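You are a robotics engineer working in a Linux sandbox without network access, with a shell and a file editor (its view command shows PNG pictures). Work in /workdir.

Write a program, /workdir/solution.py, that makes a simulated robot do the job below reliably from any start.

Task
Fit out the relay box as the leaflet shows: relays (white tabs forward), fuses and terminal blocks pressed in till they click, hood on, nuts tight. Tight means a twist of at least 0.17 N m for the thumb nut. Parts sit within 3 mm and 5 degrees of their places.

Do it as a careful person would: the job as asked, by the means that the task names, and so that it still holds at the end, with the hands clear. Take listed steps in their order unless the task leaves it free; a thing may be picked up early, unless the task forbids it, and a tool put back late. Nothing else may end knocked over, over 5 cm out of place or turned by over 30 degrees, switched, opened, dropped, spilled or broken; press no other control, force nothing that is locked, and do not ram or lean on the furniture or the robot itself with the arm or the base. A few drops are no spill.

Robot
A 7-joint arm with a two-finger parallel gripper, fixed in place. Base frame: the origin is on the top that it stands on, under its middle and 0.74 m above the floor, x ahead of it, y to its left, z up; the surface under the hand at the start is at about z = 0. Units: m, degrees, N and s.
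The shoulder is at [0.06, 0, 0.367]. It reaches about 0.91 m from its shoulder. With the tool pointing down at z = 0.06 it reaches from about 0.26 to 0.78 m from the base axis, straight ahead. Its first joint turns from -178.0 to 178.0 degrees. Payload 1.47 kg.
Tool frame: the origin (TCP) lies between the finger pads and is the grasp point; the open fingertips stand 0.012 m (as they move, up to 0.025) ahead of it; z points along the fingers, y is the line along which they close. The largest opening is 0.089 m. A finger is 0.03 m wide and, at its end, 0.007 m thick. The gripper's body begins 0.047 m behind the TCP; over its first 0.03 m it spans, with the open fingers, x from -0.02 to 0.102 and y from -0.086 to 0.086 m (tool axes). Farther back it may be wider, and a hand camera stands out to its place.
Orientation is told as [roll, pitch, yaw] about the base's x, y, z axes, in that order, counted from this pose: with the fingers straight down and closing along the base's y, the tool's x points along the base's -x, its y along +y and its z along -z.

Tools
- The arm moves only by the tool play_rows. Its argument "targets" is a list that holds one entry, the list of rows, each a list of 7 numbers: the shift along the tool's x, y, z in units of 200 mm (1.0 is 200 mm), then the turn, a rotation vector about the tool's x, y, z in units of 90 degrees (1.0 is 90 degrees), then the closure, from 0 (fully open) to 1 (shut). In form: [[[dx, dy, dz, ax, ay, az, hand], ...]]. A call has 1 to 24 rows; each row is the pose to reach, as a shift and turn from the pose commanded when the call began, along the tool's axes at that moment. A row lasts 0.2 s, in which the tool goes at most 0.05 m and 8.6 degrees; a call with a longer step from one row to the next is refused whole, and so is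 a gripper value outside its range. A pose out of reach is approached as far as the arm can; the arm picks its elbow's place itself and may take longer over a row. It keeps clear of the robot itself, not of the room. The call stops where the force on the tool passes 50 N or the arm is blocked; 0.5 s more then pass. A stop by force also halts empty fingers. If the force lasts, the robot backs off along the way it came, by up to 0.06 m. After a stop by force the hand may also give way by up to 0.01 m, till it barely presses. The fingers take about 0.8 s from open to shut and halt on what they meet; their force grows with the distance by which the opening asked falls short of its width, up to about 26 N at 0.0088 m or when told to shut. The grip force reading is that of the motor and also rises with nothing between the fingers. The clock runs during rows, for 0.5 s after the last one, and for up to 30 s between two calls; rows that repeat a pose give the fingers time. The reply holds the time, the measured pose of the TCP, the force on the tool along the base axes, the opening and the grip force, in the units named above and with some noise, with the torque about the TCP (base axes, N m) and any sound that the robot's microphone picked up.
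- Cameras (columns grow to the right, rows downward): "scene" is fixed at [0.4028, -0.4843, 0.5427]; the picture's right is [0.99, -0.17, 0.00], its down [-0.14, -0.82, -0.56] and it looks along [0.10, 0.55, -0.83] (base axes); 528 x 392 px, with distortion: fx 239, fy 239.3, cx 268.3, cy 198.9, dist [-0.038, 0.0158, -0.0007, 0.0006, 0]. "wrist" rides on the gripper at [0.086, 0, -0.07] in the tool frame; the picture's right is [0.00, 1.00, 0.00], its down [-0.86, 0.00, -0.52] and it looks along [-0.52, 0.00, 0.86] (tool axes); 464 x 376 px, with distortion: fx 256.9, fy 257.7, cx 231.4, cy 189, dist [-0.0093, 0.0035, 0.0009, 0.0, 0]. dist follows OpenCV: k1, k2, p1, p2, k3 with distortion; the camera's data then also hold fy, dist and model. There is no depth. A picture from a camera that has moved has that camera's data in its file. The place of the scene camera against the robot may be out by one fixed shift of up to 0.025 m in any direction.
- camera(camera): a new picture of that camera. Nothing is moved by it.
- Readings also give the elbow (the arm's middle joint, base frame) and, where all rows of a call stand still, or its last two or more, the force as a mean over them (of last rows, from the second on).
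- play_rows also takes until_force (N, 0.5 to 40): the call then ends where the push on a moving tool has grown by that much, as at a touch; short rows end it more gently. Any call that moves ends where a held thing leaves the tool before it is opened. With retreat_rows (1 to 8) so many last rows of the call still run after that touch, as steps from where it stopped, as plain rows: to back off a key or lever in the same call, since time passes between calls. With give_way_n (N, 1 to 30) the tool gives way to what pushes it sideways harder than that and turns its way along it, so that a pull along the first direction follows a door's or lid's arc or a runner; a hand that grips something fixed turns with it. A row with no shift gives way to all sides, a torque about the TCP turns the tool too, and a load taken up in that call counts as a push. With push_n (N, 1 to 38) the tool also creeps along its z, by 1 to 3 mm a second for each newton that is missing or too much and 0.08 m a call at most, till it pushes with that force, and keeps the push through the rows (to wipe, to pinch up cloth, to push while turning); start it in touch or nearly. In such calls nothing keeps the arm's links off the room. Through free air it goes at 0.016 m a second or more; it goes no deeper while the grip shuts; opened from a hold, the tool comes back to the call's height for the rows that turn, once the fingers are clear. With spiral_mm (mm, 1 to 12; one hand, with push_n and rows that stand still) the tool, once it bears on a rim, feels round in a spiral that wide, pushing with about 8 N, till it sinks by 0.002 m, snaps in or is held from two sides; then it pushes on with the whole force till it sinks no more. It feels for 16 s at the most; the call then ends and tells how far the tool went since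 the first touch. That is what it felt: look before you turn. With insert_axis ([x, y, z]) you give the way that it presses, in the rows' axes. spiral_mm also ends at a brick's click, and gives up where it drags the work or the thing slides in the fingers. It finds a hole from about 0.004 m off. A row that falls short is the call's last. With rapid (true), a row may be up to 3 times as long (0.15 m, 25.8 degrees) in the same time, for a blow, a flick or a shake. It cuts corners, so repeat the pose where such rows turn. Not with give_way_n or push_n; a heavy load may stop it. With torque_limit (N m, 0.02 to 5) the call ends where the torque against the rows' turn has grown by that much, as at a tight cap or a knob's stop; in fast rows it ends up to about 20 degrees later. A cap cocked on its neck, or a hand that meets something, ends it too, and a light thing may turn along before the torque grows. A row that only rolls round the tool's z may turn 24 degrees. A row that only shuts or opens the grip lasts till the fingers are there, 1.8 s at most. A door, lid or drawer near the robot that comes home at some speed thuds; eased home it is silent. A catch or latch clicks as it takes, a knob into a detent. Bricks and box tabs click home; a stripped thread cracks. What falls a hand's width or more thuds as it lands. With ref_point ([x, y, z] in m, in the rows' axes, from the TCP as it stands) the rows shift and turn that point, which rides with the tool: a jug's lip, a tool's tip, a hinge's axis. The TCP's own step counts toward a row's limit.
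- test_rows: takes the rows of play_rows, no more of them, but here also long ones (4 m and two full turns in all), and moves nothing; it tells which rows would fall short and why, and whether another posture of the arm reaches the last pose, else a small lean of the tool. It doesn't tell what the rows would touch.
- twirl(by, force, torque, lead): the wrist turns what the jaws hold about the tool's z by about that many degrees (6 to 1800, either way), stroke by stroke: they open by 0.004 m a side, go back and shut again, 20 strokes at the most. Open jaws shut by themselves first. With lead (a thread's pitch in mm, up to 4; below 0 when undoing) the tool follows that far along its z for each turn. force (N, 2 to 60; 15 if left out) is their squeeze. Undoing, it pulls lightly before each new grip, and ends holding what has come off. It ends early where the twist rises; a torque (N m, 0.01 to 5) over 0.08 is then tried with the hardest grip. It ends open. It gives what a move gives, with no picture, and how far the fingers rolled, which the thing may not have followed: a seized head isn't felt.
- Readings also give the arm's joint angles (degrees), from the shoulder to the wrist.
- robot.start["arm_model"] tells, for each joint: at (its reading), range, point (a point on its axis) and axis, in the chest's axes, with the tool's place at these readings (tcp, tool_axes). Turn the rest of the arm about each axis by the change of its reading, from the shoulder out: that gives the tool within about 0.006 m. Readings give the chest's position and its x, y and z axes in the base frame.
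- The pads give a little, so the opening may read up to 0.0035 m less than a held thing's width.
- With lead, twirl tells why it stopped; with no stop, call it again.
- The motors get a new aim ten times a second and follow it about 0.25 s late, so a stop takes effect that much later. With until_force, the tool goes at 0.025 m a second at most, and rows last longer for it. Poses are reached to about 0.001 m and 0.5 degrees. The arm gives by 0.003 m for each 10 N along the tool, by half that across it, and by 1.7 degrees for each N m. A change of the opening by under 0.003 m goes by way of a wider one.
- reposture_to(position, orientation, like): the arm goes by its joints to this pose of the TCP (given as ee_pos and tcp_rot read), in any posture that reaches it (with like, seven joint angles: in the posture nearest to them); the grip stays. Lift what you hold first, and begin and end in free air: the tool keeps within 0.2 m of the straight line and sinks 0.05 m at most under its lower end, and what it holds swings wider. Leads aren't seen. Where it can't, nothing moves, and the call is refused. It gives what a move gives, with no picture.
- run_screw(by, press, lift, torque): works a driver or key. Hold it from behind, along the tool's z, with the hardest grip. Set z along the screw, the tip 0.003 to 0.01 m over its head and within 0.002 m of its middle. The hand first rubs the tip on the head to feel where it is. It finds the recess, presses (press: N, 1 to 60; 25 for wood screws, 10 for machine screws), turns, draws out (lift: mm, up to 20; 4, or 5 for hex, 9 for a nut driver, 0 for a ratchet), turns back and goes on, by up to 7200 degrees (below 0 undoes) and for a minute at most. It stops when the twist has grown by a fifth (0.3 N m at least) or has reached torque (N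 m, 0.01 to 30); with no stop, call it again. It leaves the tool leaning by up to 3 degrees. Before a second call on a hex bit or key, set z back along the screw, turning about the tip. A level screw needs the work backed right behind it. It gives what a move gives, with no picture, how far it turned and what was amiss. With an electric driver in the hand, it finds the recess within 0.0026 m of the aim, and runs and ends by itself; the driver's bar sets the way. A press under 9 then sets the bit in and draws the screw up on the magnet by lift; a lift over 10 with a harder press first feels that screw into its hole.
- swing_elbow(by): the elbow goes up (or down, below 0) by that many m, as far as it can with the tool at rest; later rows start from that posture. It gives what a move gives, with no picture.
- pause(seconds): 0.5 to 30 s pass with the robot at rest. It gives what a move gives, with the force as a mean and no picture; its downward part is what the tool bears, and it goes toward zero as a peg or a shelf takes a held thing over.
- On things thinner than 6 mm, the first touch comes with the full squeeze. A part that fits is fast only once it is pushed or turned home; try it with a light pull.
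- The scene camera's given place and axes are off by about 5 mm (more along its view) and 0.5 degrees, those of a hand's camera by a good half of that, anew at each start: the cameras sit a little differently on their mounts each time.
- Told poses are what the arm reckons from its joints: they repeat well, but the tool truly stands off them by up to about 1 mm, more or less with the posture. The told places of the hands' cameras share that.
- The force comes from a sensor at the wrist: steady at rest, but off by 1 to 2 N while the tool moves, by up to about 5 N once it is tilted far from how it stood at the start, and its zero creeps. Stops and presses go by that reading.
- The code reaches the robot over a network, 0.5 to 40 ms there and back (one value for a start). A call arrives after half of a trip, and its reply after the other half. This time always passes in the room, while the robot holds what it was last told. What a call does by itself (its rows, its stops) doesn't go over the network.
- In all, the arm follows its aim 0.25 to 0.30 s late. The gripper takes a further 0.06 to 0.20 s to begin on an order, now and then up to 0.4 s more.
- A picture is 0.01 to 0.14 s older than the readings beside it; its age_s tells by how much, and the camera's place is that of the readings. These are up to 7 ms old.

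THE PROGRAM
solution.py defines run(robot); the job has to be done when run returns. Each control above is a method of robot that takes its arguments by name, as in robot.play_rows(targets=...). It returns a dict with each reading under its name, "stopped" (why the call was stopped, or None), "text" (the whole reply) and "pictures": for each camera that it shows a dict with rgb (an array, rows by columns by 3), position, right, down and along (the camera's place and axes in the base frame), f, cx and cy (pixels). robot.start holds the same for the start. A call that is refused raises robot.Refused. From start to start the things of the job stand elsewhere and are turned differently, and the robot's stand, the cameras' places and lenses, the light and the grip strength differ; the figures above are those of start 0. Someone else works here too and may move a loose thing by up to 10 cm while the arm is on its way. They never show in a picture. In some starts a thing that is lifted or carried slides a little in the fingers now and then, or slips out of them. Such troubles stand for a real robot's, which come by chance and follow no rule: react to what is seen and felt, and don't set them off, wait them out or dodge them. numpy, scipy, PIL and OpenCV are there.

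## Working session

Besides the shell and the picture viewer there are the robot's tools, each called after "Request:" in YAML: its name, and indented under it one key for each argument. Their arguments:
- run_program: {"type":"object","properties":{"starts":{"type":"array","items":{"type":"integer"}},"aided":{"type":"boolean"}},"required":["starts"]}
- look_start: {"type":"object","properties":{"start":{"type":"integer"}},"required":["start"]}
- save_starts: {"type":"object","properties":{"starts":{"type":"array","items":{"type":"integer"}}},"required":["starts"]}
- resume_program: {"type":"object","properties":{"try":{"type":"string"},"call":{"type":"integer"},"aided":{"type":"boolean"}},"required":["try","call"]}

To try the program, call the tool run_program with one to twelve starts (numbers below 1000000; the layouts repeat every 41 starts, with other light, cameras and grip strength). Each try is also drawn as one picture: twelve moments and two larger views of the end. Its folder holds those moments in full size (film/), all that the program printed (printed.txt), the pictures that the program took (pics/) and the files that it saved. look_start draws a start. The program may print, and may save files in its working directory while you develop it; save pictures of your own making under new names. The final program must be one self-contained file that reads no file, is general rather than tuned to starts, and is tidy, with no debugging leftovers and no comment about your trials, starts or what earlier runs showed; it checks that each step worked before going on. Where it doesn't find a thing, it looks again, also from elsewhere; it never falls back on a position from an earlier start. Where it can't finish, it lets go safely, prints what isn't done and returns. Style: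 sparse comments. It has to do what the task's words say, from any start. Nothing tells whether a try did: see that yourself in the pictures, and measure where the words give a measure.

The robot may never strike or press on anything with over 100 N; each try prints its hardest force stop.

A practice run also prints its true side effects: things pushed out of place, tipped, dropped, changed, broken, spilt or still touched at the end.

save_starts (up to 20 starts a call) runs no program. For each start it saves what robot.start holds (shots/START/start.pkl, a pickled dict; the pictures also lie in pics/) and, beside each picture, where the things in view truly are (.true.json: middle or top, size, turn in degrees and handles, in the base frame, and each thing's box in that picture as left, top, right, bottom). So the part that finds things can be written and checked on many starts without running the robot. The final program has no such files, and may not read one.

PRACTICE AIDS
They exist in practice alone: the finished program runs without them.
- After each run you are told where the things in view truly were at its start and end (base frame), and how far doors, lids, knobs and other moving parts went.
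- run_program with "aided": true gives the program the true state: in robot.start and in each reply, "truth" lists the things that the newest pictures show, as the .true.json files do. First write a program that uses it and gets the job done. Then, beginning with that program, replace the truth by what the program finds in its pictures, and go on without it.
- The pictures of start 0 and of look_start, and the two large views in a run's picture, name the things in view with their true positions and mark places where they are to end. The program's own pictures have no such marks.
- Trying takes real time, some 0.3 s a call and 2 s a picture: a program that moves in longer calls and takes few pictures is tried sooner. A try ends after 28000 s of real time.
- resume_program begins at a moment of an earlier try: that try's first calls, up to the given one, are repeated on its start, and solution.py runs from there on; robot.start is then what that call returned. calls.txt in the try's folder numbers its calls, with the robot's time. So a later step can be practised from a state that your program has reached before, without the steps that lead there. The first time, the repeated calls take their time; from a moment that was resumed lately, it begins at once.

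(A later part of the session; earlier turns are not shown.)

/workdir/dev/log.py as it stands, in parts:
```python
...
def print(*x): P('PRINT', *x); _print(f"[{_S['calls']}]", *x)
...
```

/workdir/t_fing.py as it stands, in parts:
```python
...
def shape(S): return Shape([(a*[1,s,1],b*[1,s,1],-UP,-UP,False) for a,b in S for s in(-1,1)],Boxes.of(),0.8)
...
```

Request:
run_program:
  starts: [286,287,288,289,290,291,292,293,294,295,296,297]
  aided: false

```text
start 286: the program ran to its end; ended at 1268 s after 607 calls; force stops 0; side effects: none; picture: runs/030_start286/film.png
truly, at the start (base frame, m): clear hood middle [0.404, 0.13, 0.044], turned -98.0 degrees; blue relay middle [0.117, -0.371, 0.014], turned 97.0 degrees; orange relay middle [0.33, -0.258, 0.026], turned -121.0 degrees; orange relay middle [0.415, -0.532, 0.018], turned 26.0 degrees; blue relay middle [0.111, -0.293, 0.018], turned -180.0 degrees; red fuse middle [0.284, -0.529, 0.01], turned 82.0 degrees; yellow fuse middle [0.475, -0.392, 0.013], turned 92.0 degrees; purple fuse middle [0.323, -0.412, 0.013], turned -89.0 degrees; white fuse middle [0.304, -0.467, 0.013], turned 118.0 degrees; six-way terminal block middle [0.461, -0.291, 0.021], turned 12.0 degrees; three-way terminal block middle [0.185, -0.127, 0.021], turned 139.0 degrees; five-way terminal block middle [0.339, -0.555, 0.007], turned -16.0 degrees; four-way terminal block middle [0.282, -0.427, 0.021], turned -125.0 degrees; thumb nut middle [0.206, -0.211, 0.015], turned 17.0 degrees; thumb nut middle [0.201, -0.039, 0.015], turned -43.0 degrees; relay box leaflet middle [0.588, -0.12, 0.133], turned -90.0 degrees
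truly, at the end (base frame, m): clear hood middle [0.357, -0.12, 0.063], turned -90.0 degrees; blue relay middle [0.383, -0.174, 0.047], turned -90.0 degrees; orange relay middle [0.383, -0.138, 0.047], turned -90.0 degrees; orange relay middle [0.383, -0.102, 0.047], turned -90.0 degrees; blue relay middle [0.383, -0.066, 0.047], turned -90.0 degrees; red fuse middle [0.337, -0.066, 0.044], turned 90.0 degrees; yellow fuse middle [0.337, -0.102, 0.044], turned 90.0 degrees; purple fuse middle [0.337, -0.138, 0.044], turned -90.0 degrees; white fuse middle [0.337, -0.174, 0.044], turned 90.0 degrees; six-way terminal block middle [0.287, -0.045, 0.042], turned -90.0 degrees; three-way terminal block middle [0.287, -0.098, 0.042], turned 90.0 degrees; five-way terminal block middle [0.287, -0.149, 0.042], turned -90.0 degrees; four-way terminal block middle [0.287, -0.2, 0.042], turned -90.0 degrees; thumb nut middle [0.357, -0.207, 0.082], turned 5.0 degrees; thumb nut middle [0.357, -0.033, 0.082], turned -2.0 degrees; relay box base middle [0.34, -0.12, 0.047], turned -90.0 degrees
The relay box is fitted out.

start 287: the program ran to its end; ended at 1330 s after 633 calls; force stops 0; side effects: none; picture: runs/030_start287/film.png
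truly, at the start (base frame, m): clear hood middle [0.346, 0.17, 0.044], turned -45.0 degrees; blue relay middle [0.662, -0.035, 0.026], turned 177.0 degrees; orange relay middle [0.618, -0.335, 0.026], turned -103.0 degrees; orange relay middle [0.711, -0.156, 0.026], turned -33.0 degrees; blue relay middle [0.627, 0.019, 0.026], turned 101.0 degrees; red fuse middle [0.529, -0.373, 0.005], turned 128.0 degrees; yellow fuse middle [0.326, -0.013, 0.013], turned 62.0 degrees; purple fuse middle [0.484, -0.308, 0.005], turned 109.0 degrees; white fuse middle [0.766, -0.149, 0.013], turned -156.0 degrees; six-way terminal block middle [0.659, -0.382, 0.021], turned 41.0 degrees; three-way terminal block middle [0.566, -0.335, 0.021], turned 160.0 degrees; five-way terminal block middle [0.717, -0.33, 0.021], turned 133.0 degrees; four-way terminal block middle [0.365, -0.093, 0.021], turned 103.0 degrees; thumb nut middle [0.315, -0.101, 0.009], turned -64.0 degrees; thumb nut middle [0.274, -0.022, 0.015], turned 48.0 degrees; relay box base middle [0.502, -0.021, 0.047], turned -45.0 degrees
truly, at the end (base frame, m): clear hood middle [0.515, -0.01, 0.063], turned -45.0 degrees; blue relay middle [0.571, -0.029, 0.047], turned -44.0 degrees; orange relay middle [0.52, 0.022, 0.047], turned -45.0 degrees; orange relay middle [0.545, -0.003, 0.047], turned -45.0 degrees; blue relay middle [0.494, 0.047, 0.047], turned -45.0 degrees; red fuse middle [0.461, 0.015, 0.044], turned -45.0 degrees; yellow fuse middle [0.487, -0.01, 0.044], turned -45.0 degrees; purple fuse middle [0.513, -0.036, 0.044], turned 135.0 degrees; white fuse middle [0.539, -0.061, 0.044], turned -45.0 degrees; six-way terminal block middle [0.411, -0.006, 0.042], turned -45.0 degrees; three-way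 terminal block middle [0.449, -0.043, 0.042], turned 135.0 degrees; five-way terminal block middle [0.485, -0.079, 0.042], turned 135.0 degrees; four-way terminal block middle [0.521, -0.115, 0.042], turned 135.0 degrees; thumb nut middle [0.452, 0.052, 0.082], turned -36.0 degrees; thumb nut middle [0.576, -0.07, 0.082], turned 55.0 degrees; relay box base middle [0.502, -0.021, 0.047], turned -45.0 degrees
yellow fuse: stopped in row 8: the held thing left the tool; the commanded pose is now the measured one
purple fuse: the held thing left the tool; the commanded pose is now the measured one
white fuse: the held thing left the tool; the commanded pose is now the measured one
The relay box is fitted out.

start 288: the program ran to its end; ended at 1323 s after 632 calls; force stops 0; side effects: none; picture: runs/030_start288/film.png
truly, at the start (base frame, m): clear hood middle [0.268, 0.293, 0.044], turned 149.0 degrees; blue relay middle [0.605, -0.12, 0.021], turned 61.0 degrees; orange relay middle [0.59, -0.211, 0.026], turned -93.0 degrees; orange relay middle [0.706, -0.186, 0.018], turned 42.0 degrees; blue relay middle [0.48, 0.144, 0.026], turned -130.0 degrees; red fuse middle [0.449, -0.334, 0.005], turned -56.0 degrees; yellow fuse middle [0.697, -0.112, 0.013], turned 99.0 degrees; purple fuse middle [0.567, 0.07, 0.013], turned 104.0 degrees; white fuse middle [0.215, -0.041, 0.005], turned 93.0 degrees; six-way terminal block middle [0.499, -0.011, 0.021], turned -153.0 degrees; three-way terminal block middle [0.657, -0.141, 0.021], turned 167.0 degrees; five-way terminal block middle [0.46, -0.078, 0.021], turned 155.0 degrees; four-way terminal block middle [0.592, -0.052, 0.021], turned -138.0 degrees; thumb nut middle [0.176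, 0.187, 0.015], turned -163.0 degrees; thumb nut middle [0.272, 0.053, 0.015], turned -171.0 degrees; address label middle [0.66, -0.358, 0.075], turned -45.0 degrees
truly, at the end (base frame, m): clear hood middle [0.408, 0.097, 0.063], turned 135.0 degrees; blue relay middle [0.465, 0.077, 0.047], turned -45.0 degrees; orange relay middle [0.414, 0.128, 0.047], turned -45.0 degrees; orange relay middle [0.439, 0.102, 0.047], turned -45.0 degrees; blue relay middle [0.388, 0.153, 0.047], turned -45.0 degrees; red fuse middle [0.356, 0.121, 0.044], turned -45.0 degrees; yellow fuse middle [0.381, 0.095, 0.044], turned 135.0 degrees; purple fuse middle [0.406, 0.07, 0.044], turned 135.0 degrees; white fuse middle [0.432, 0.045, 0.044], turned -45.0 degrees; six-way terminal block middle [0.305, 0.1, 0.042], turned -45.0 degrees; three-way terminal block middle [0.343, 0.063, 0.042], turned 135.0 degrees; five-way terminal block middle [0.379, 0.027, 0.042], turned 135.0 degrees; four-way terminal block middle [0.415, -0.009, 0.042], turned 136.0 degrees; thumb nut middle [0.346, 0.158, 0.082], turned 141.0 degrees; thumb nut middle [0.469, 0.035, 0.082], turned 145.0 degrees; relay box base middle [0.396, 0.085, 0.047], turned -45.0 degrees
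red fuse: it is no longer where it was
The relay box is fitted out.

start 289: the program ran to its end; ended at 1306 s after 617 calls; force stops 0; side effects: none; picture: runs/030_start289/film.png
truly, at the start (base frame, m): clear hood middle [0.311, 0.205, 0.044], turned -45.0 degrees; blue relay middle [0.355, -0.209, 0.018], turned -107.0 degrees; orange relay middle [0.396, -0.122, 0.026], turned 75.0 degrees; orange relay middle [0.441, -0.134, 0.026], turned -58.0 degrees; blue relay middle [0.742, -0.219, 0.026], turned -174.0 degrees; red fuse middle [0.649, -0.309, 0.013], turned 99.0 degrees; yellow fuse middle [0.583, -0.279, 0.018], turned -159.0 degrees; purple fuse middle [0.501, -0.271, 0.013], turned 9.0 degrees; white fuse middle [0.705, -0.334, 0.011], turned 178.0 degrees; six-way terminal block middle [0.764, -0.117, 0.021], turned 40.0 degrees; three-way terminal block middle [0.394, -0.211, 0.007], turned -53.0 degrees; five-way terminal block middle [0.482, -0.219, 0.021], turned -45.0 degrees; four-way terminal block middle [0.552, -0.339, 0.013], turned -74.0 degrees; thumb nut middle [0.282, -0.035, 0.015], turned 58.0 degrees; thumb nut middle [0.382, 0.25, 0.015], turned 44.0 degrees
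truly, at the end (base frame, m): clear hood middle [0.479, 0.026, 0.063], turned -45.0 degrees; blue relay middle [0.459, 0.082, 0.047], turned -45.0 degrees; orange relay middle [0.51, 0.031, 0.047], turned -45.0 degrees; orange relay middle [0.484, 0.057, 0.047], turned -45.0 degrees; blue relay middle [0.535, 0.006, 0.047], turned -45.0 degrees; red fuse middle [0.426, 0.05, 0.044], turned -45.0 degrees; yellow fuse middle [0.452, 0.024, 0.044], turned 135.0 degrees; purple fuse middle [0.477, -0.001, 0.044], turned -45.0 degrees; white fuse middle [0.502, -0.027, 0.044], turned -45.0 degrees; six-way terminal block middle [0.376, 0.029, 0.042], turned -45.0 degrees; three-way terminal block middle [0.414, -0.008, 0.042], turned -45.0 degrees; five-way terminal block middle [0.45, -0.044, 0.042], turned -45.0 degrees; four-way terminal block middle [0.486, -0.08, 0.042], turned -45.0 degrees; thumb nut middle [0.417, 0.087, 0.082], turned 56.0 degrees; thumb nut middle [0.54, -0.036, 0.082], turned -31.0 degrees; relay box base middle [0.467, 0.014, 0.047], turned -45.0 degrees
blue relay: the held thing left the tool; the commanded pose is now the measured one
blue relay: it is no longer where it was
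blue relay: the held thing left the tool; the commanded pose is now the measured one
red fuse: the grasp missed
The relay box is fitted out.

start 290: the program ran to its end; ended at 1255 s after 610 calls; force stops 0; side effects: none; picture: runs/030_start290/film.png
truly, at the start (base frame, m): clear hood middle [0.342, 0.257, 0.044], turned -157.0 degrees; blue relay middle [0.667, -0.021, 0.026], turned 27.0 degrees; orange relay middle [0.541, -0.364, 0.008], turned -138.0 degrees; orange relay middle [0.585, -0.13, 0.016], turned 8.0 degrees; blue relay middle [0.604, -0.209, 0.026], turned 63.0 degrees; red fuse middle [0.713, -0.064, 0.013], turned -7.0 degrees; yellow fuse middle [0.681, -0.29, 0.013], turned 12.0 degrees; purple fuse middle [0.429, -0.165, 0.013], turned -162.0 degrees; white fuse middle [0.72, -0.225, 0.013], turned -114.0 degrees; six-way terminal block middle [0.634, -0.354, 0.021], turned -67.0 degrees; three-way terminal block middle [0.447, 0.136, 0.021], turned -172.0 degrees; five-way terminal block middle [0.78, -0.146, 0.021], turned 127.0 degrees; four-way terminal block middle [0.803, -0.231, 0.021], turned 164.0 degrees; thumb nut middle [0.262, 0.138, 0.015], turned 130.0 degrees; thumb nut middle [0.409, -0.109, 0.015], turned 50.0 degrees; relay box base middle [0.502, -0.021, 0.047], turned -45.0 degrees
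truly, at the end (base frame, m): clear hood middle [0.515, -0.009, 0.063], turned 135.0 degrees; blue relay middle [0.494, 0.047, 0.047], turned -45.0 degrees; orange relay middle [0.52, 0.021, 0.047], turned -45.0 degrees; orange relay middle [0.545, -0.004, 0.047], turned -45.0 degrees; blue relay middle [0.57, -0.029, 0.047], turned -45.0 degrees; red fuse middle [0.462, 0.015, 0.044], turned -45.0 degrees; yellow fuse middle [0.487, -0.011, 0.044], turned -45.0 degrees; purple fuse middle [0.512, -0.036, 0.044], turned -45.0 degrees; white fuse middle [0.538, -0.062, 0.044], turned -45.0 degrees; six-way terminal block middle [0.411, -0.006, 0.042], turned -45.0 degrees; three-way terminal block middle [0.449, -0.044, 0.042], turned 135.0 degrees; five-way terminal block middle [0.485, -0.08, 0.042], turned 135.0 degrees; four-way terminal block middle [0.521, -0.116, 0.042], turned 135.0 degrees; thumb nut middle [0.452, 0.052, 0.082], turned -12.0 degrees; thumb nut middle [0.575, -0.071, 0.082], turned 48.0 degrees; relay box base middle [0.502, -0.022, 0.047], turned -45.0 degrees
The relay box is fitted out.

start 291: the program ran to its end; ended at 1241 s after 578 calls; force stops 0; side effects: none; picture: runs/030_start291/film.png
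truly, at the start (base frame, m): clear hood middle [0.336, 0.156, 0.044], turned 133.0 degrees; blue relay middle [0.603, -0.25, 0.026], turned -79.0 degrees; orange relay middle [0.824, -0.274, 0.026], turned 154.0 degrees; orange relay middle [0.746, -0.093, 0.026], turned -71.0 degrees; blue relay middle [0.441, -0.21, 0.026], turned -156.0 degrees; red fuse middle [0.76, -0.356, 0.013], turned -142.0 degrees; yellow fuse middle [0.447, -0.125, 0.013], turned -111.0 degrees; purple fuse middle [0.72, -0.446, 0.012], turned 128.0 degrees; white fuse middle [0.674, -0.042, 0.013], turned 59.0 degrees; six-way terminal block middle [0.54, -0.368, 0.013], turned -87.0 degrees; three-way terminal block middle [0.631, 0.004, 0.021], turned 15.0 degrees; five-way terminal block middle [0.387, -0.073, 0.021], turned 109.0 degrees; four-way terminal block middle [0.485, -0.163, 0.021], turned 42.0 degrees; thumb nut middle [0.416, 0.195, 0.015], turned 159.0 degrees; thumb nut middle [0.381, -0.221, 0.007], turned 45.0 degrees; relay box base middle [0.537, -0.057, 0.047], turned -45.0 degrees
truly, at the end (base frame, m): clear hood middle [0.55, -0.045, 0.063], turned 135.0 degrees; blue relay middle [0.606, -0.064, 0.048], turned -45.0 degrees; orange relay middle [0.555, -0.014, 0.047], turned -45.0 degrees; orange relay middle [0.58, -0.039, 0.047], turned -45.0 degrees; blue relay middle [0.529, 0.011, 0.047], turned -45.0 degrees; red fuse middle [0.497, -0.021, 0.044], turned -45.0 degrees; yellow fuse middle [0.522, -0.046, 0.044], turned -45.0 degrees; purple fuse middle [0.548, -0.072, 0.044], turned -45.0 degrees; white fuse middle [0.573, -0.097, 0.044], turned -45.0 degrees; six-way terminal block middle [0.447, -0.041, 0.042], turned -45.0 degrees; three-way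 terminal block middle [0.484, -0.079, 0.042], turned -45.0 degrees; five-way terminal block middle [0.52, -0.115, 0.042], turned 135.0 degrees; four-way terminal block middle [0.556, -0.151, 0.042], turned -45.0 degrees; thumb nut middle [0.488, 0.017, 0.082], turned 121.0 degrees; thumb nut middle [0.611, -0.106, 0.082], turned 50.0 degrees; relay box base middle [0.537, -0.057, 0.047], turned -45.0 degrees
purple fuse: it is no longer where it was
The relay box is fitted out.

start 292: the program ran to its end; ended at 1143 s after 508 calls; force stops 0; side effects: none; picture: runs/030_start292/film.png
truly, at the start (base frame, m): clear hood middle [0.276, 0.24, 0.044], turned -45.0 degrees; blue relay middle [0.509, -0.158, 0.026], turned 167.0 degrees; orange relay middle [0.41, -0.14, 0.026], turned 100.0 degrees; orange relay middle [0.702, -0.237, 0.026], turned 91.0 degrees; blue relay middle [0.642, -0.232, 0.026], turned -115.0 degrees; red fuse middle [0.497, 0.154, 0.013], turned 73.0 degrees; yellow fuse middle [0.231, -0.094, 0.005], turned -35.0 degrees; purple fuse middle [0.444, -0.196, 0.013], turned -170.0 degrees; white fuse middle [0.659, -0.052, 0.013], turned 31.0 degrees; six-way terminal block middle [0.74, -0.18, 0.021], turned 145.0 degrees; three-way terminal block middle [0.75, -0.072, 0.021], turned 85.0 degrees; five-way terminal block middle [0.518, -0.335, 0.007], turned 136.0 degrees; four-way terminal block middle [0.591, 0.045, 0.021], turned -62.0 degrees; thumb nut middle [0.214, 0.062, 0.015], turned -140.0 degrees; thumb nut middle [0.248, 0.035, 0.015], turned 21.0 degrees; relay box base middle [0.431, 0.05, 0.047], turned -45.0 degrees
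truly, at the end (base frame, m): clear hood middle [0.443, 0.062, 0.063], turned -45.0 degrees; blue relay middle [0.5, 0.042, 0.047], turned -45.0 degrees; orange relay middle [0.475, 0.067, 0.047], turned -45.0 degrees; orange relay middle [0.449, 0.093, 0.047], turned -45.0 degrees; blue relay middle [0.424, 0.118, 0.047], turned -45.0 degrees; red fuse middle [0.391, 0.086, 0.044], turned 135.0 degrees; yellow fuse middle [0.417, 0.061, 0.044], turned -45.0 degrees; purple fuse middle [0.442, 0.035, 0.044], turned 135.0 degrees; white fuse middle [0.468, 0.01, 0.044], turned -45.0 degrees; six-way terminal block middle [0.341, 0.065, 0.042], turned 135.0 degrees; three-way terminal block middle [0.378, 0.028, 0.042], turned 135.0 degrees; five-way terminal block middle [0.414, -0.008, 0.042], turned -45.0 degrees; four-way terminal block middle [0.45, -0.044, 0.042], turned -45.0 degrees; thumb nut middle [0.382, 0.123, 0.082], turned 158.0 degrees; thumb nut middle [0.505, 0.0, 0.082], turned -38.0 degrees; relay box base middle [0.431, 0.05, 0.047], turned -45.0 degrees
The relay box is fitted out.

start 293: the program ran to its end; ended at 1094 s after 494 calls; force stops 0; side effects: none; picture: runs/030_start293/film.png
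truly, at the start (base frame, m): clear hood middle [0.625, -0.365, 0.044], turned 180.0 degrees; blue relay middle [0.197, -0.2, 0.026], turned 175.0 degrees; orange relay middle [0.316, -0.448, 0.026], turned -44.0 degrees; orange relay middle [0.296, -0.187, 0.026], turned -74.0 degrees; blue relay middle [0.152, -0.253, 0.026], turned 168.0 degrees; red fuse middle [0.25, -0.288, 0.016], turned -4.0 degrees; yellow fuse middle [0.378, -0.203, 0.013], turned -24.0 degrees; purple fuse middle [0.216, -0.262, 0.013], turned -179.0 degrees; white fuse middle [0.194, -0.453, 0.013], turned 142.0 degrees; six-way terminal block middle [0.065, -0.472, 0.021], turned -78.0 degrees; three-way terminal block middle [0.184, -0.052, 0.013], turned 134.0 degrees; five-way terminal block middle [0.419, -0.438, 0.021], turned -11.0 degrees; four-way terminal block middle [0.238, -0.438, 0.021], turned 72.0 degrees; thumb nut middle [0.518, -0.205, 0.015], turned 81.0 degrees; thumb nut middle [0.471, -0.154, 0.011], turned -76.0 degrees; address label middle [-0.12, -0.214, 0.075], turned 180.0 degrees
truly, at the end (base frame, m): clear hood middle [0.38, -0.357, 0.063], turned 180.0 degrees; blue relay middle [0.434, -0.383, 0.047], turned 180.0 degrees; orange relay middle [0.362, -0.383, 0.047], turned 180.0 degrees; orange relay middle [0.398, -0.383, 0.047], turned 180.0 degrees; blue relay middle [0.326, -0.383, 0.047], turned 180.0 degrees; red fuse middle [0.434, -0.337, 0.044], turned 180.0 degrees; yellow fuse middle [0.398, -0.337, 0.044], turned 180.0 degrees; purple fuse middle [0.362, -0.337, 0.044], turned 180.0 degrees; white fuse middle [0.326, -0.337, 0.044], turned 180.0 degrees; six-way terminal block middle [0.455, -0.287, 0.042], turned 0.0 degrees; three-way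 terminal block middle [0.402, -0.287, 0.042], turned -180.0 degrees; five-way terminal block middle [0.351, -0.287, 0.042], turned 0.0 degrees; four-way terminal block middle [0.3, -0.287, 0.042], turned 180.0 degrees; thumb nut middle [0.467, -0.357, 0.082], turned 43.0 degrees; thumb nut middle [0.293, -0.357, 0.082], turned 131.0 degrees; relay box base middle [0.38, -0.34, 0.047], turned 180.0 degrees
The relay box is fitted out.

start 294: the program ran to its end; ended at 1131 s after 512 calls; force stops 0; side effects: none; picture: runs/030_start294/film.png
truly, at the start (base frame, m): clear hood middle [0.38, 0.011, 0.044], turned -95.0 degrees; blue relay middle [0.169, -0.138, 0.026], turned -145.0 degrees; orange relay middle [0.254, -0.595, 0.026], turned 79.0 degrees; orange relay middle [0.447, -0.415, 0.026], turned 178.0 degrees; blue relay middle [0.358, -0.543, 0.026], turned -166.0 degrees; red fuse middle [0.34, -0.363, 0.013], turned 12.0 degrees; yellow fuse middle [0.432, -0.532, 0.013], turned -23.0 degrees; purple fuse middle [0.149, -0.381, 0.009], turned 9.0 degrees; white fuse middle [0.435, -0.61, 0.013], turned 77.0 degrees; six-way terminal block middle [0.276, -0.405, 0.021], turned 68.0 degrees; three-way terminal block middle [0.115, -0.446, 0.009], turned -5.0 degrees; five-way terminal block middle [0.232, -0.29, 0.021], turned 142.0 degrees; four-way terminal block middle [0.182, -0.261, 0.021], turned -134.0 degrees; thumb nut middle [0.282, -0.066, 0.015], turned -50.0 degrees; thumb nut middle [0.24, 0.045, 0.015], turned -90.0 degrees; relay box base middle [0.34, -0.22, 0.047], turned -90.0 degrees
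truly, at the end (base frame, m): clear hood middle [0.357, -0.22, 0.063], turned -90.0 degrees; blue relay middle [0.383, -0.166, 0.047], turned -90.0 degrees; orange relay middle [0.383, -0.238, 0.047], turned -90.0 degrees; orange relay middle [0.383, -0.202, 0.047], turned -90.0 degrees; blue relay middle [0.383, -0.274, 0.047], turned -90.0 degrees; red fuse middle [0.337, -0.166, 0.044], turned -90.0 degrees; yellow fuse middle [0.337, -0.202, 0.044], turned -90.0 degrees; purple fuse middle [0.337, -0.238, 0.044], turned -90.0 degrees; white fuse middle [0.337, -0.274, 0.044], turned -90.0 degrees; three-way terminal block middle [0.287, -0.198, 0.042], turned -90.0 degrees; five-way terminal block middle [0.287, -0.249, 0.042], turned 90.0 degrees; four-way terminal block middle [0.287, -0.3, 0.042], turned -90.0 degrees; thumb nut middle [0.357, -0.132, 0.082], turned -79.0 degrees; thumb nut middle [0.357, -0.306, 0.082], turned 134.0 degrees; relay box base middle [0.34, -0.22, 0.047], turned -90.0 degrees; relay kit board middle [0.32, -0.22, 0.009], turned -90.0 degrees
The relay box is fitted out.

start 295: the program ran to its end; ended at 1093 s after 485 calls; force stops 0; side effects: none; picture: runs/030_start295/film.png
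truly, at the start (base frame, m): clear hood middle [0.276, 0.24, 0.044], turned -45.0 degrees; blue relay middle [0.444, -0.168, 0.026], turned 31.0 degrees; orange relay middle [0.64, -0.224, 0.026], turned 77.0 degrees; orange relay middle [0.639, -0.145, 0.026], turned -64.0 degrees; blue relay middle [0.683, -0.211, 0.026], turned -130.0 degrees; red fuse middle [0.547, -0.177, 0.013], turned 55.0 degrees; yellow fuse middle [0.674, -0.295, 0.01], turned 135.0 degrees; purple fuse middle [0.747, -0.099, 0.013], turned -110.0 degrees; white fuse middle [0.588, -0.218, 0.013], turned -146.0 degrees; six-way terminal block middle [0.576, 0.066, 0.021], turned 170.0 degrees; three-way terminal block middle [0.329, -0.063, 0.021], turned -48.0 degrees; five-way terminal block middle [0.575, -0.298, 0.021], turned 82.0 degrees; four-way terminal block middle [0.339, -0.018, 0.021], turned -86.0 degrees; thumb nut middle [0.195, -0.09, 0.007], turned 41.0 degrees; thumb nut middle [0.27, 0.027, 0.015], turned -92.0 degrees; relay box base middle [0.431, 0.049, 0.047], turned -45.0 degrees
truly, at the end (base frame, m): clear hood middle [0.443, 0.061, 0.063], turned -45.0 degrees; blue relay middle [0.424, 0.118, 0.047], turned -45.0 degrees; orange relay middle [0.449, 0.092, 0.047], turned -45.0 degrees; orange relay middle [0.475, 0.067, 0.047], turned -45.0 degrees; blue relay middle [0.5, 0.042, 0.047], turned -45.0 degrees; red fuse middle [0.391, 0.086, 0.044], turned -45.0 degrees; yellow fuse middle [0.417, 0.06, 0.044], turned -45.0 degrees; purple fuse middle [0.442, 0.035, 0.044], turned -45.0 degrees; white fuse middle [0.468, 0.009, 0.044], turned -45.0 degrees; six-way terminal block middle [0.341, 0.065, 0.042], turned 135.0 degrees; three-way terminal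 block middle [0.378, 0.028, 0.042], turned -45.0 degrees; five-way terminal block middle [0.414, -0.009, 0.042], turned 135.0 degrees; four-way terminal block middle [0.45, -0.045, 0.042], turned -45.0 degrees; thumb nut middle [0.505, 0.0, 0.082], turned 118.0 degrees; thumb nut middle [0.382, 0.123, 0.082], turned 174.0 degrees; relay box base middle [0.431, 0.049, 0.047], turned -45.0 degrees
black nut: the arm fell short
The relay box is fitted out.

start 296: the program ran to its end; ended at 1083 s after 486 calls; force stops 0; side effects: none; picture: runs/030_start296/film.png
truly, at the start (base frame, m): clear hood middle [0.075, 0.365, 0.044], turned 0.0 degrees; blue relay middle [0.522, 0.255, 0.026], turned -95.0 degrees; orange relay middle [0.337, 0.229, 0.026], turned -88.0 degrees; orange relay middle [0.454, 0.191, 0.026], turned -178.0 degrees; blue relay middle [0.482, 0.105, 0.018], turned -80.0 degrees; red fuse middle [0.407, 0.174, 0.013], turned 126.0 degrees; yellow fuse middle [0.695, 0.294, 0.013], turned 36.0 degrees; purple fuse middle [0.624, 0.261, 0.013], turned 148.0 degrees; white fuse middle [0.602, 0.497, 0.008], turned -110.0 degrees; six-way terminal block middle [0.509, 0.2, 0.021], turned -135.0 degrees; three-way terminal block middle [0.221, 0.465, 0.021], turned 22.0 degrees; five-way terminal block middle [0.307, 0.46, 0.021], turned 25.0 degrees; four-way terminal block middle [0.345, 0.185, 0.021], turned 3.0 degrees; thumb nut middle [0.103, 0.461, 0.015], turned 24.0 degrees; thumb nut middle [0.286, 0.153, 0.011], turned -94.0 degrees
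truly, at the end (base frame, m): clear hood middle [0.32, 0.357, 0.063], turned 0.0 degrees; blue relay middle [0.266, 0.382, 0.047], turned 0.0 degrees; orange relay middle [0.302, 0.382, 0.047], turned 0.0 degrees; orange relay middle [0.338, 0.382, 0.047], turned 0.0 degrees; blue relay middle [0.374, 0.382, 0.047], turned 0.0 degrees; red fuse middle [0.266, 0.337, 0.044], turned 0.0 degrees; yellow fuse middle [0.302, 0.337, 0.044], turned 0.0 degrees; purple fuse middle [0.338, 0.337, 0.044], turned 0.0 degrees; white fuse middle [0.374, 0.337, 0.044], turned 180.0 degrees; six-way terminal block middle [0.245, 0.286, 0.042], turned -180.0 degrees; three-way terminal block middle [0.298, 0.286, 0.042], turned 0.0 degrees; five-way terminal block middle [0.349, 0.286, 0.042], turned 0.0 degrees; four-way terminal block middle [0.4, 0.286, 0.042], turned 0.0 degrees; thumb nut middle [0.407, 0.356, 0.082], turned -42.0 degrees; thumb nut middle [0.233, 0.356, 0.082], turned -112.0 degrees; relay box base middle [0.32, 0.339, 0.047], turned 0.0 degrees
yellow fuse: the grasp missed
The relay box is fitted out.

start 297: the program ran to its end; ended at 1351 s after 632 calls; force stops 0; side effects: none; picture: runs/030_start297/film.png
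truly, at the start (base frame, m): clear hood middle [0.267, 0.334, 0.044], turned 50.0 degrees; blue relay middle [0.559, 0.074, 0.026], turned -51.0 degrees; orange relay middle [0.411, -0.253, 0.008], turned 16.0 degrees; orange relay middle [0.74, -0.129, 0.026], turned -166.0 degrees; blue relay middle [0.532, -0.153, 0.026], turned 22.0 degrees; red fuse middle [0.393, -0.06, 0.013], turned -43.0 degrees; yellow fuse middle [0.276, 0.121, 0.013], turned 36.0 degrees; purple fuse middle [0.618, -0.231, 0.013], turned 70.0 degrees; white fuse middle [0.291, 0.032, 0.013], turned 179.0 degrees; six-way terminal block middle [0.695, -0.281, 0.007], turned -133.0 degrees; three-way terminal block middle [0.616, -0.038, 0.017], turned -74.0 degrees; five-way terminal block middle [0.344, -0.033, 0.021], turned -10.0 degrees; four-way terminal block middle [0.698, -0.104, 0.021], turned -69.0 degrees; thumb nut middle [0.272, -0.137, 0.007], turned -34.0 degrees; thumb nut middle [0.217, 0.125, 0.015], turned -150.0 degrees; address label middle [0.696, -0.393, 0.075], turned -45.0 degrees
truly, at the end (base frame, m): clear hood middle [0.444, 0.061, 0.063], turned -45.0 degrees; blue relay middle [0.5, 0.041, 0.047], turned -45.0 degrees; orange relay middle [0.475, 0.067, 0.047], turned -45.0 degrees; orange relay middle [0.449, 0.092, 0.047], turned -45.0 degrees; blue relay middle [0.424, 0.118, 0.047], turned -45.0 degrees; red fuse middle [0.391, 0.086, 0.044], turned -45.0 degrees; yellow fuse middle [0.416, 0.06, 0.044], turned -45.0 degrees; purple fuse middle [0.442, 0.035, 0.044], turned 135.0 degrees; white fuse middle [0.467, 0.009, 0.044], turned -45.0 degrees; six-way terminal block middle [0.341, 0.065, 0.042], turned -45.0 degrees; three-way terminal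 block middle [0.378, 0.028, 0.042], turned -45.0 degrees; five-way terminal block middle [0.414, -0.009, 0.042], turned -45.0 degrees; four-way terminal block middle [0.45, -0.045, 0.042], turned -45.0 degrees; thumb nut middle [0.505, 0.0, 0.082], turned 10.0 degrees; thumb nut middle [0.382, 0.123, 0.082], turned 136.0 degrees; relay box base middle [0.431, 0.049, 0.047], turned -45.0 degrees
white fuse: it is no longer where it was
The relay box is fitted out.
```

```bash
cd /workdir; ls runs/030_start294 runs/030_start294/film; ls runs/030_start294/pics | tail -8; head -c 1500 runs/030_start291/calls.txt; echo; grep -c -i click runs/030_start*/calls.txt
```

```text
runs/030_start294:
calls.txt
film
film.png
pics
printed.txt
solution.py

runs/030_start294/film:
00_0s.png
01_71s.png
02_100s.png
03_141s.png
04_180s.png
05_255s.png
06_318s.png
07_441s.png
08_545s.png
09_751s.png
10_943s.png
11_1131s.png
536_wrist.json
536_wrist.png
538_wrist.json
538_wrist.png
543_wrist.json
543_wrist.png
551_wrist.json
551_wrist.png
1 3.8 s reposture_to
2 3.8 s camera
3 8.1 s reposture_to
4 8.1 s camera
5 10.8 s reposture_to
6 10.8 s camera
7 12.9 s reposture_to
8 12.9 s camera
9 15.6 s reposture_to
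10 15.6 s camera
11 18.1 s reposture_to
12 18.1 s camera
13 20.9 s reposture_to
14 20.9 s camera
15 23.1 s reposture_to
16 23.1 s camera
17 25.4 s reposture_to
18 25.4 s camera
19 57.4 s reposture_to
20 57.4 s camera
21 60.7 s reposture_to
22 60.7 s camera
23 63.4 s play_rows
24 65.0 s reposture_to
25 65.0 s camera
26 68.8 s reposture_to
27 68.8 s camera
28 71.5 s play_rows
29 73.6 s reposture_to
30 73.6 s camera
31 74.6 s play_rows
32 76.9 s play_rows
33 78.5 s play_rows
34 80.6 s play_rows
35 81.8 s play_rows
36 83.8 s reposture_to
37 85.7 s play_rows
38 85.7 s camera
39 87.3 s play_rows
40 88.9 s play_rows
41 96.5 s play_rows
42 97.4 s play_rows
43 98.8 s play_rows
44 100.0 s play_rows
45 101.9 s reposture_to
46 103.5 s play_rows
47 103.5 s camera
48 105.8 s reposture_to
49 105.8 s camera
50 108.6 s play_rows
51 111.8 s reposture_to
52 111.8 s camera
53 112.8 s play_rows
54 115.1 s play_rows
55 116.3 s play_rows
56 118.5 s play_rows
57 119.5 s play_rows
58 122.0 s reposture_to
59 122.0 s camera
60 123.5 s play_rows
61 125.1 s play_rows
62 132.6 s play_rows
63 133.8 s play_rows
64 135.3 s play_rows
65 136.5 s play_rows
66 138.0 s reposture_to
67 139.6 s play_rows
68 139.6 s camera
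69 142.9 s reposture_to
70 142.9 s camera
71 145.2 s play_rows
72 147.1 s reposture_to
73 147.1 s camera
74 148.1 s play_rows
75
runs/030_start286/calls.txt:0
runs/030_start287/calls.txt:0
runs/030_start288/calls.txt:0
runs/030_start289/calls.txt:0
runs/030_start290/calls.txt:0
runs/030_start291/calls.txt:0
runs/030_start292/calls.txt:0
runs/030_start293/calls.txt:0
runs/030_start294/calls.txt:0
runs/030_start295/calls.txt:0
runs/030_start296/calls.txt:0
runs/030_start297/calls.txt:0
```

View /workdir/runs/030_start294/film.png

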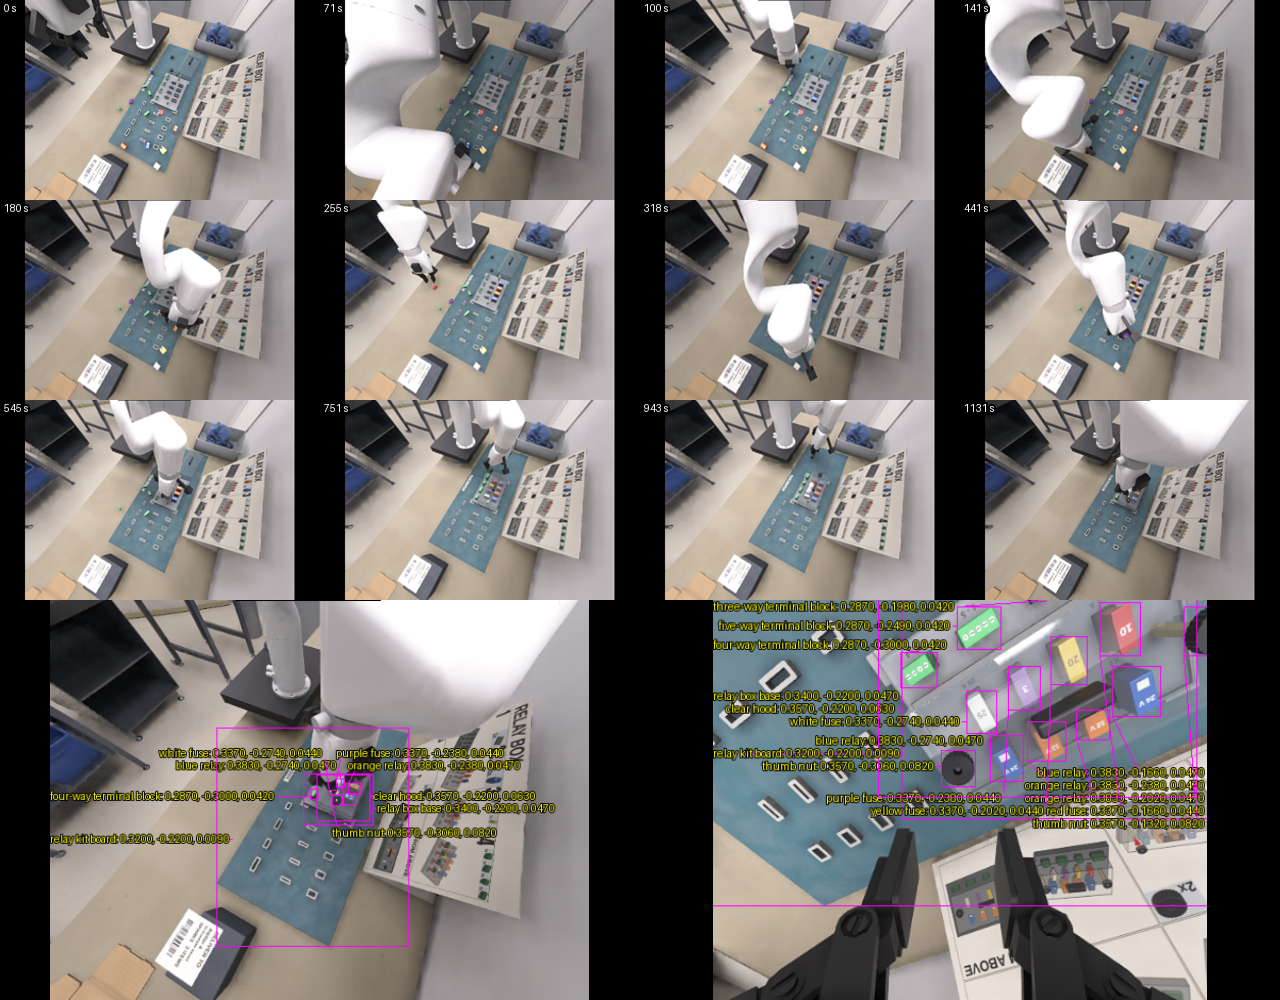

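```bash
cd /workdir && python - <<'E'
import cv2, numpy as np, glob
a=cv2.imread('runs/030_start294/film/10_943s.png'); print(a.shape)
h,w=a.shape[:2]
c=a[int(.25*h):int(.62*h), int(.42*w):int(.72*w)]
c=cv2.resize(c,None,fx=4,fy=4,interpolation=cv2.INTER_CUBIC)
ps=sorted(glob.glob('runs/030_start294/pics/*wrist.png'))
print(len(ps), ps[-14:])
ims=[cv2.imread(p) for p in ps[-12:]]
ims=[cv2.resize(i,(348,282)) for i in ims]
g=np.vstack([np.hstack(ims[i:i+4]) for i in (0,4,8)])
cv2.imwrite('v/m.png',g); cv2.imwrite('v/c.png',c)
E
grep -n -i "click" src/*.py
```

```text
(400, 640, 3)
91 ['runs/030_start294/pics/461_wrist.png', 'runs/030_start294/pics/470_wrist.png', 'runs/030_start294/pics/477_wrist.png', 'runs/030_start294/pics/486_wrist.png', 'runs/030_start294/pics/488_wrist.png', 'runs/030_start294/pics/491_wrist.png', 'runs/030_start294/pics/508_wrist.png', 'runs/030_start294/pics/511_wrist.png', 'runs/030_start294/pics/514_wrist.png', 'runs/030_start294/pics/521_wrist.png', 'runs/030_start294/pics/536_wrist.png', 'runs/030_start294/pics/538_wrist.png', 'runs/030_start294/pics/543_wrist.png', 'runs/030_start294/pics/551_wrist.png']
src/70_job.py:236:        """Presses a held part into its socket till it clicks."""
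src/70_job.py:250:        raise Trouble("it would not click in")
```

View /workdir/v/c.png

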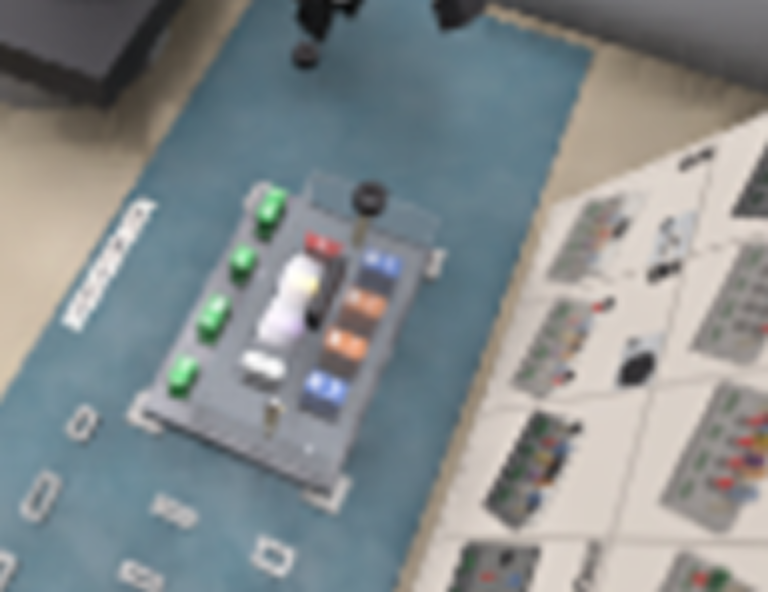

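View /workdir/runs/030_start291/film.png

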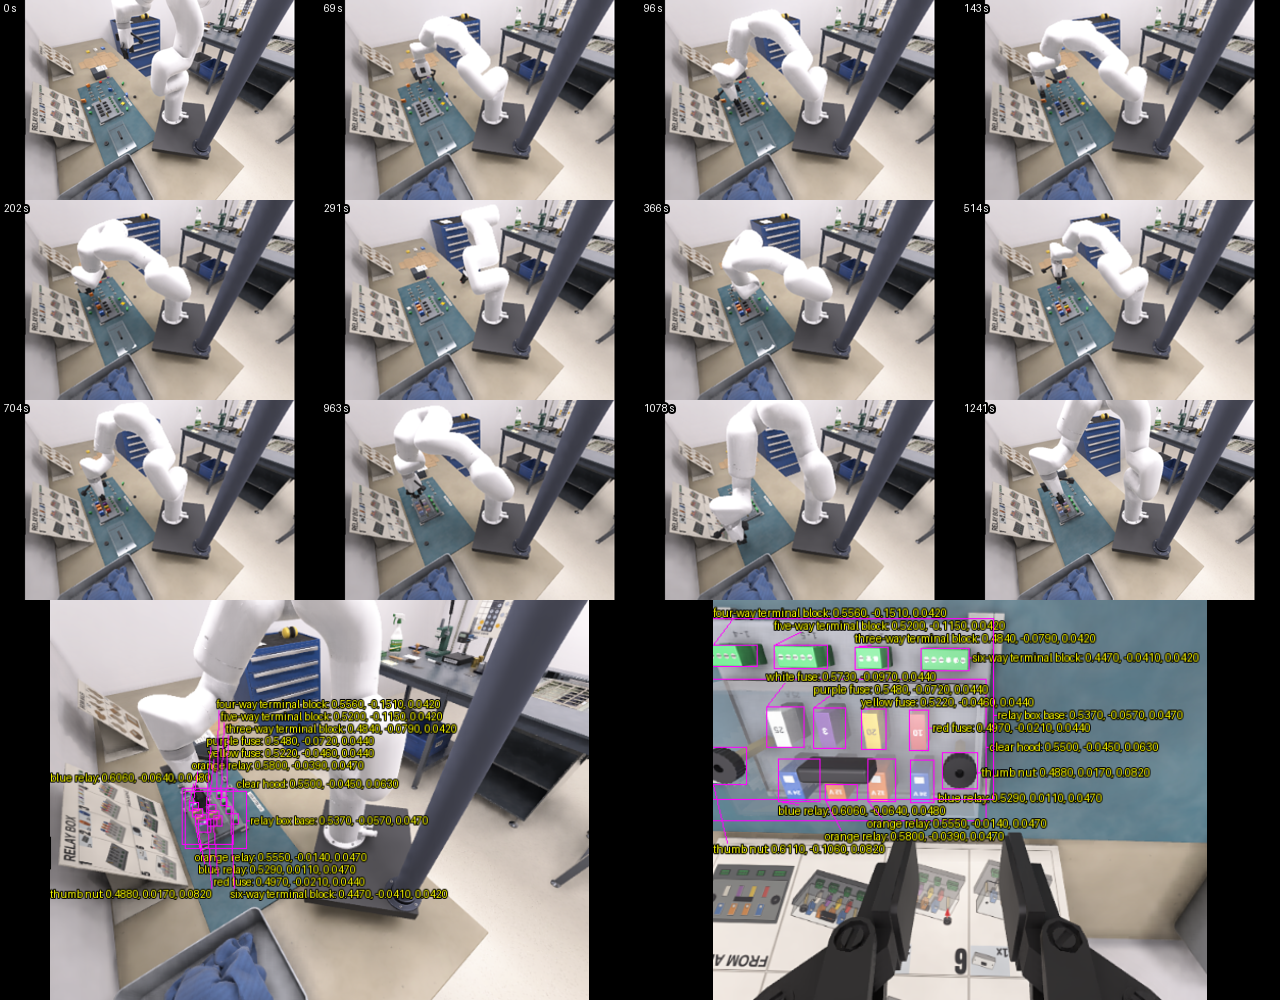

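```bash
cd /workdir && sed -n 170,330p src/70_job.py; grep -o "blue relay middle \[[^]]*\]\|orange relay middle \[[^]]*\]" runs/0{27,28,30}*/printed.txt | head -3; cat runs/030_start291/printed.txt
```

```text
        """Looks whether a part has slid down or turned between the fingers; gives its pose in the tool frame."""
        self.check_hold()
        if part.kind is HOOD:
            return held
        view, kind = self.snap(), part.kind
        view.T = self.camera
        ray, down = unit(held[:3, 3] - view.eye), unit(-self.arm.pose[2, :3] * [1, 0, 1])
        across = np.cross(ray, [0, 1, 0])
        slid = shift(np.arange(-6, 12.1, 0.5)[:, None] * MM * (down if abs(down @ across) > 0.5 else across)) @ held
        steps = np.array(list(product(range(-6, 7, 3), [0], range(-6, 10, 3), [0], range(-32, 33, 8), [0])))
        starts = moved(np.repeat(held[None], len(steps), 0), steps * np.repeat([MM, np.pi / 180], 3))
        turned = fit([view], kind.shape, starts, (5, 4, 3, 2, 1.5), (0.001, 0.0003, 0.001, 0.01, 0.04, 0.005), starts)
        poses = np.concatenate([slid, turned])
        gained, _, total = cover([view], [evidence(view, part.colour, self.grey)], kind, poses)
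        way, angle = apart(poses, held)
        weight = 0 if part.colour == "white" else 0.5  # in the shade of the hand, white is no guide
        merit = support([view], kind.shape, poses) + weight * gained / (total.max() + 50) - way * 15 - angle / 250
        merit[len(slid):] -= 0.42
        best = merit.argmax()
        return held if way[best] < 1.8 * MM and angle[best] < 4 else poses[best]

    def lower(self, part, goal, held, height):
        """Brings a held part to a height over its goal."""
        arm = self.arm
        arm.load = part.kind.shape.solid.at(held).grown(MM)
        arm.line(raised(goal @ inv(held), height + 0.012), 0.01)
        self.check_hold()
        arm.line(raised(goal @ inv(held), height), 0.003, settle=1, until_force=3)

    def proud(self, goal, held):
        return (self.arm.pose @ held)[2, 3] - goal[2, 3]

    def feel_in(self, force):
        """Feels a held part into its hole, and pushes."""
        arm = self.arm
        arm.play([arm.aim] * 3, push_n=force, spiral_mm=4, insert_axis=(-arm.aim[2, :3]).tolist())

    def set_down(self, part, move, held):
        arm = self.arm
        self.lower(part, move.goal, held, 0.004 + 0.008 * move.rough)
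        if not arm.stopped:
            arm.line(raised(move.goal @ inv(held), -0.002), 0.001, until_force=2)
        part.put(settled(part.kind, (arm.pose @ held)[None], FLOORS.at(self.box))[0], 3 * MM)
        self.let_go(move.opening)

    def slip_on(self, part, goal, held, rim, sunk):
        """Lowers a held part into a nest or over a stud, till it is less than `sunk` over its goal.

        Where it bears on the rim instead, it feels round.
        """
        arm = self.arm
        for attempt in range(3):
            self.lower(part, goal, held, rim + 4 * MM)
            if not arm.stopped:
                arm.line(raised(goal @ inv(held), -3 * MM), 0.002, until_force=3)
            self.check_hold()
            if self.proud(goal, held) > sunk:
                self.feel_in(5)
                sunk += MM * ("two sides" in str(arm.stopped))
            if self.proud(goal, held) < sunk and norm((arm.pose @ held - goal)[:2, 3]) < 5 * MM:
                return
            arm.line(raised(arm.aim, 0.025), 0.01)
            held = self.in_hand(part, held)
        raise Trouble("it would not go on")

    def plug_in(self, part, move, held):
        """Presses a held part into its socket till it clicks."""
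        arm = self.arm
        for force in (25, 30, 35):
            arm.heard = ""
            self.lower(part, move.goal, held, PINS + 2 * MM)
            self.check_hold()
            self.feel_in(force)
            if "snap" in arm.heard:
                self.fitted(part, move.goal)
                return self.let_go(move.opening)
            entered = self.proud(move.goal, held) < PINS / 2
            arm.line(raised(arm.aim, 0.025), 0.005, until_force=15)
            held = self.in_hand(part, held)
        part.misfits += [] if entered else [part.kind]
        raise Trouble("it would not click in")

    def screw_on(self, part, move, held):
        self.slip_on(part, move.goal, held, (STUD_TOP - HOOD_TOP) * MM, 7 * MM)
        self.arm.load, part.turns = Boxes.of(), 0
        self.tighten(part, move)

    def tighten(self, part, move):
        """Runs a held nut down its stud till it is tight, and lets go."""
        arm = self.arm
        part.put(move.goal, 3 * MM)
        for _ in range(6):
            arm.call("twirl", by=1800, force=15, torque=TWIST, lead=1.0)
            arm.aim, arm.closure = arm.pose.copy(), 1 - arm.width / WIDEST
            part.turns += (arm.reply.get("fingers rolled") or 0) / 360
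            if arm.stopped:
                break
        told = re.search(r"at about ([\d.]+) N m", str(arm.stopped))
        torque = float(told[1]) if told else TWIST * ("rose to the torque" in str(arm.stopped))
        self.let_go(move.opening + 0.004)
        if torque < TIGHT or part.turns < NUT_TURNS:
            raise Trouble(f"it is not tight after {part.turns:.1f} turns, at {torque} N m")
        self.fitted(part, move.goal)

    def retighten(self, part, seat):
        """Goes on with a nut that sits on its stud."""
        move = self.to_seat(part, self.box @ seat, [seat])
        if move is None:
            raise Trouble("no way to grasp it")
        if (part.pose - move.goal)[2, 3] < 1.2 * MM:
            part.turns = NUT_TURNS
        part.put(shift(0, 0, max((part.pose - move.goal)[2, 3], 0)) @ self.box @ seat)
        self.grasp(part, move)
        self.tighten(part, move)

    def fitted(self, part, pose):
        part.put(pose)
        part.seat = inv(self.box) @ pose

    def place(self, part, move, where, held):
        clear = 0.06 if part.kind is HOOD else BACK
        self.arm.travel(raised(move.goal @ inv(held), clear), move.second, self.obstacles())
        self.check_hold()
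        if not move.rough:
            held = self.in_hand(part, held)
        if where == "seat" and part.kind is HOOD:
            self.slip_on(part, move.goal, held, (STUD_TOP - HOOD_TOP + 4) * MM, 6.5 * MM)
            self.fitted(part, move.goal)
            self.let_go(move.opening)
        elif where == "seat":
            (self.screw_on if part.kind is NUT else self.plug_in)(part, move, held)
        elif where == "stand" and part.kind in PLUGS:
            self.slip_on(part, move.goal, held, PINS, 5.5 * MM)
            part.put(move.goal, MM)
            self.let_go(move.opening)
        else:
            self.set_down(part, move, held)

    def handle(self, part):
        """Takes a part one move nearer to its seat; tells whether its pose is then known."""
        stud = self.stud_of(part)
        if stud is not None:
            return self.retighten(part, stud)
        part.pose = unrolled(part.kind, part.pose)
        move, where = self.plan(part)
        tool = part.pose @ move.grasp
        try:
            held = self.take(part, move)
            tool = move.goal @ move.grasp
            self.place(part, move, where, held)
        except Trouble as trouble:
            if not isinstance(trouble, Mishap):
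                part.shunned.append(tool)
            raise
        return where == "stand" and part.kind in PLUGS

    def put_aside(self, part):
        """Lays a held part down at a free spot, the way up that it lay."""
        arm, obstacles = self.arm, self.obstacles()
        tools = np.array([shift(*spot[:2], 0) @ turn("z", yaw) @ shift(-part.grasped[:3, 3] * [1, 1, 0]) @ part.grasped
                          for spot in self.free_spots(part, 2) for yaw in range(0, 360, 30)])
purple fuse: it is no longer where it was
The relay box is fitted out.
```

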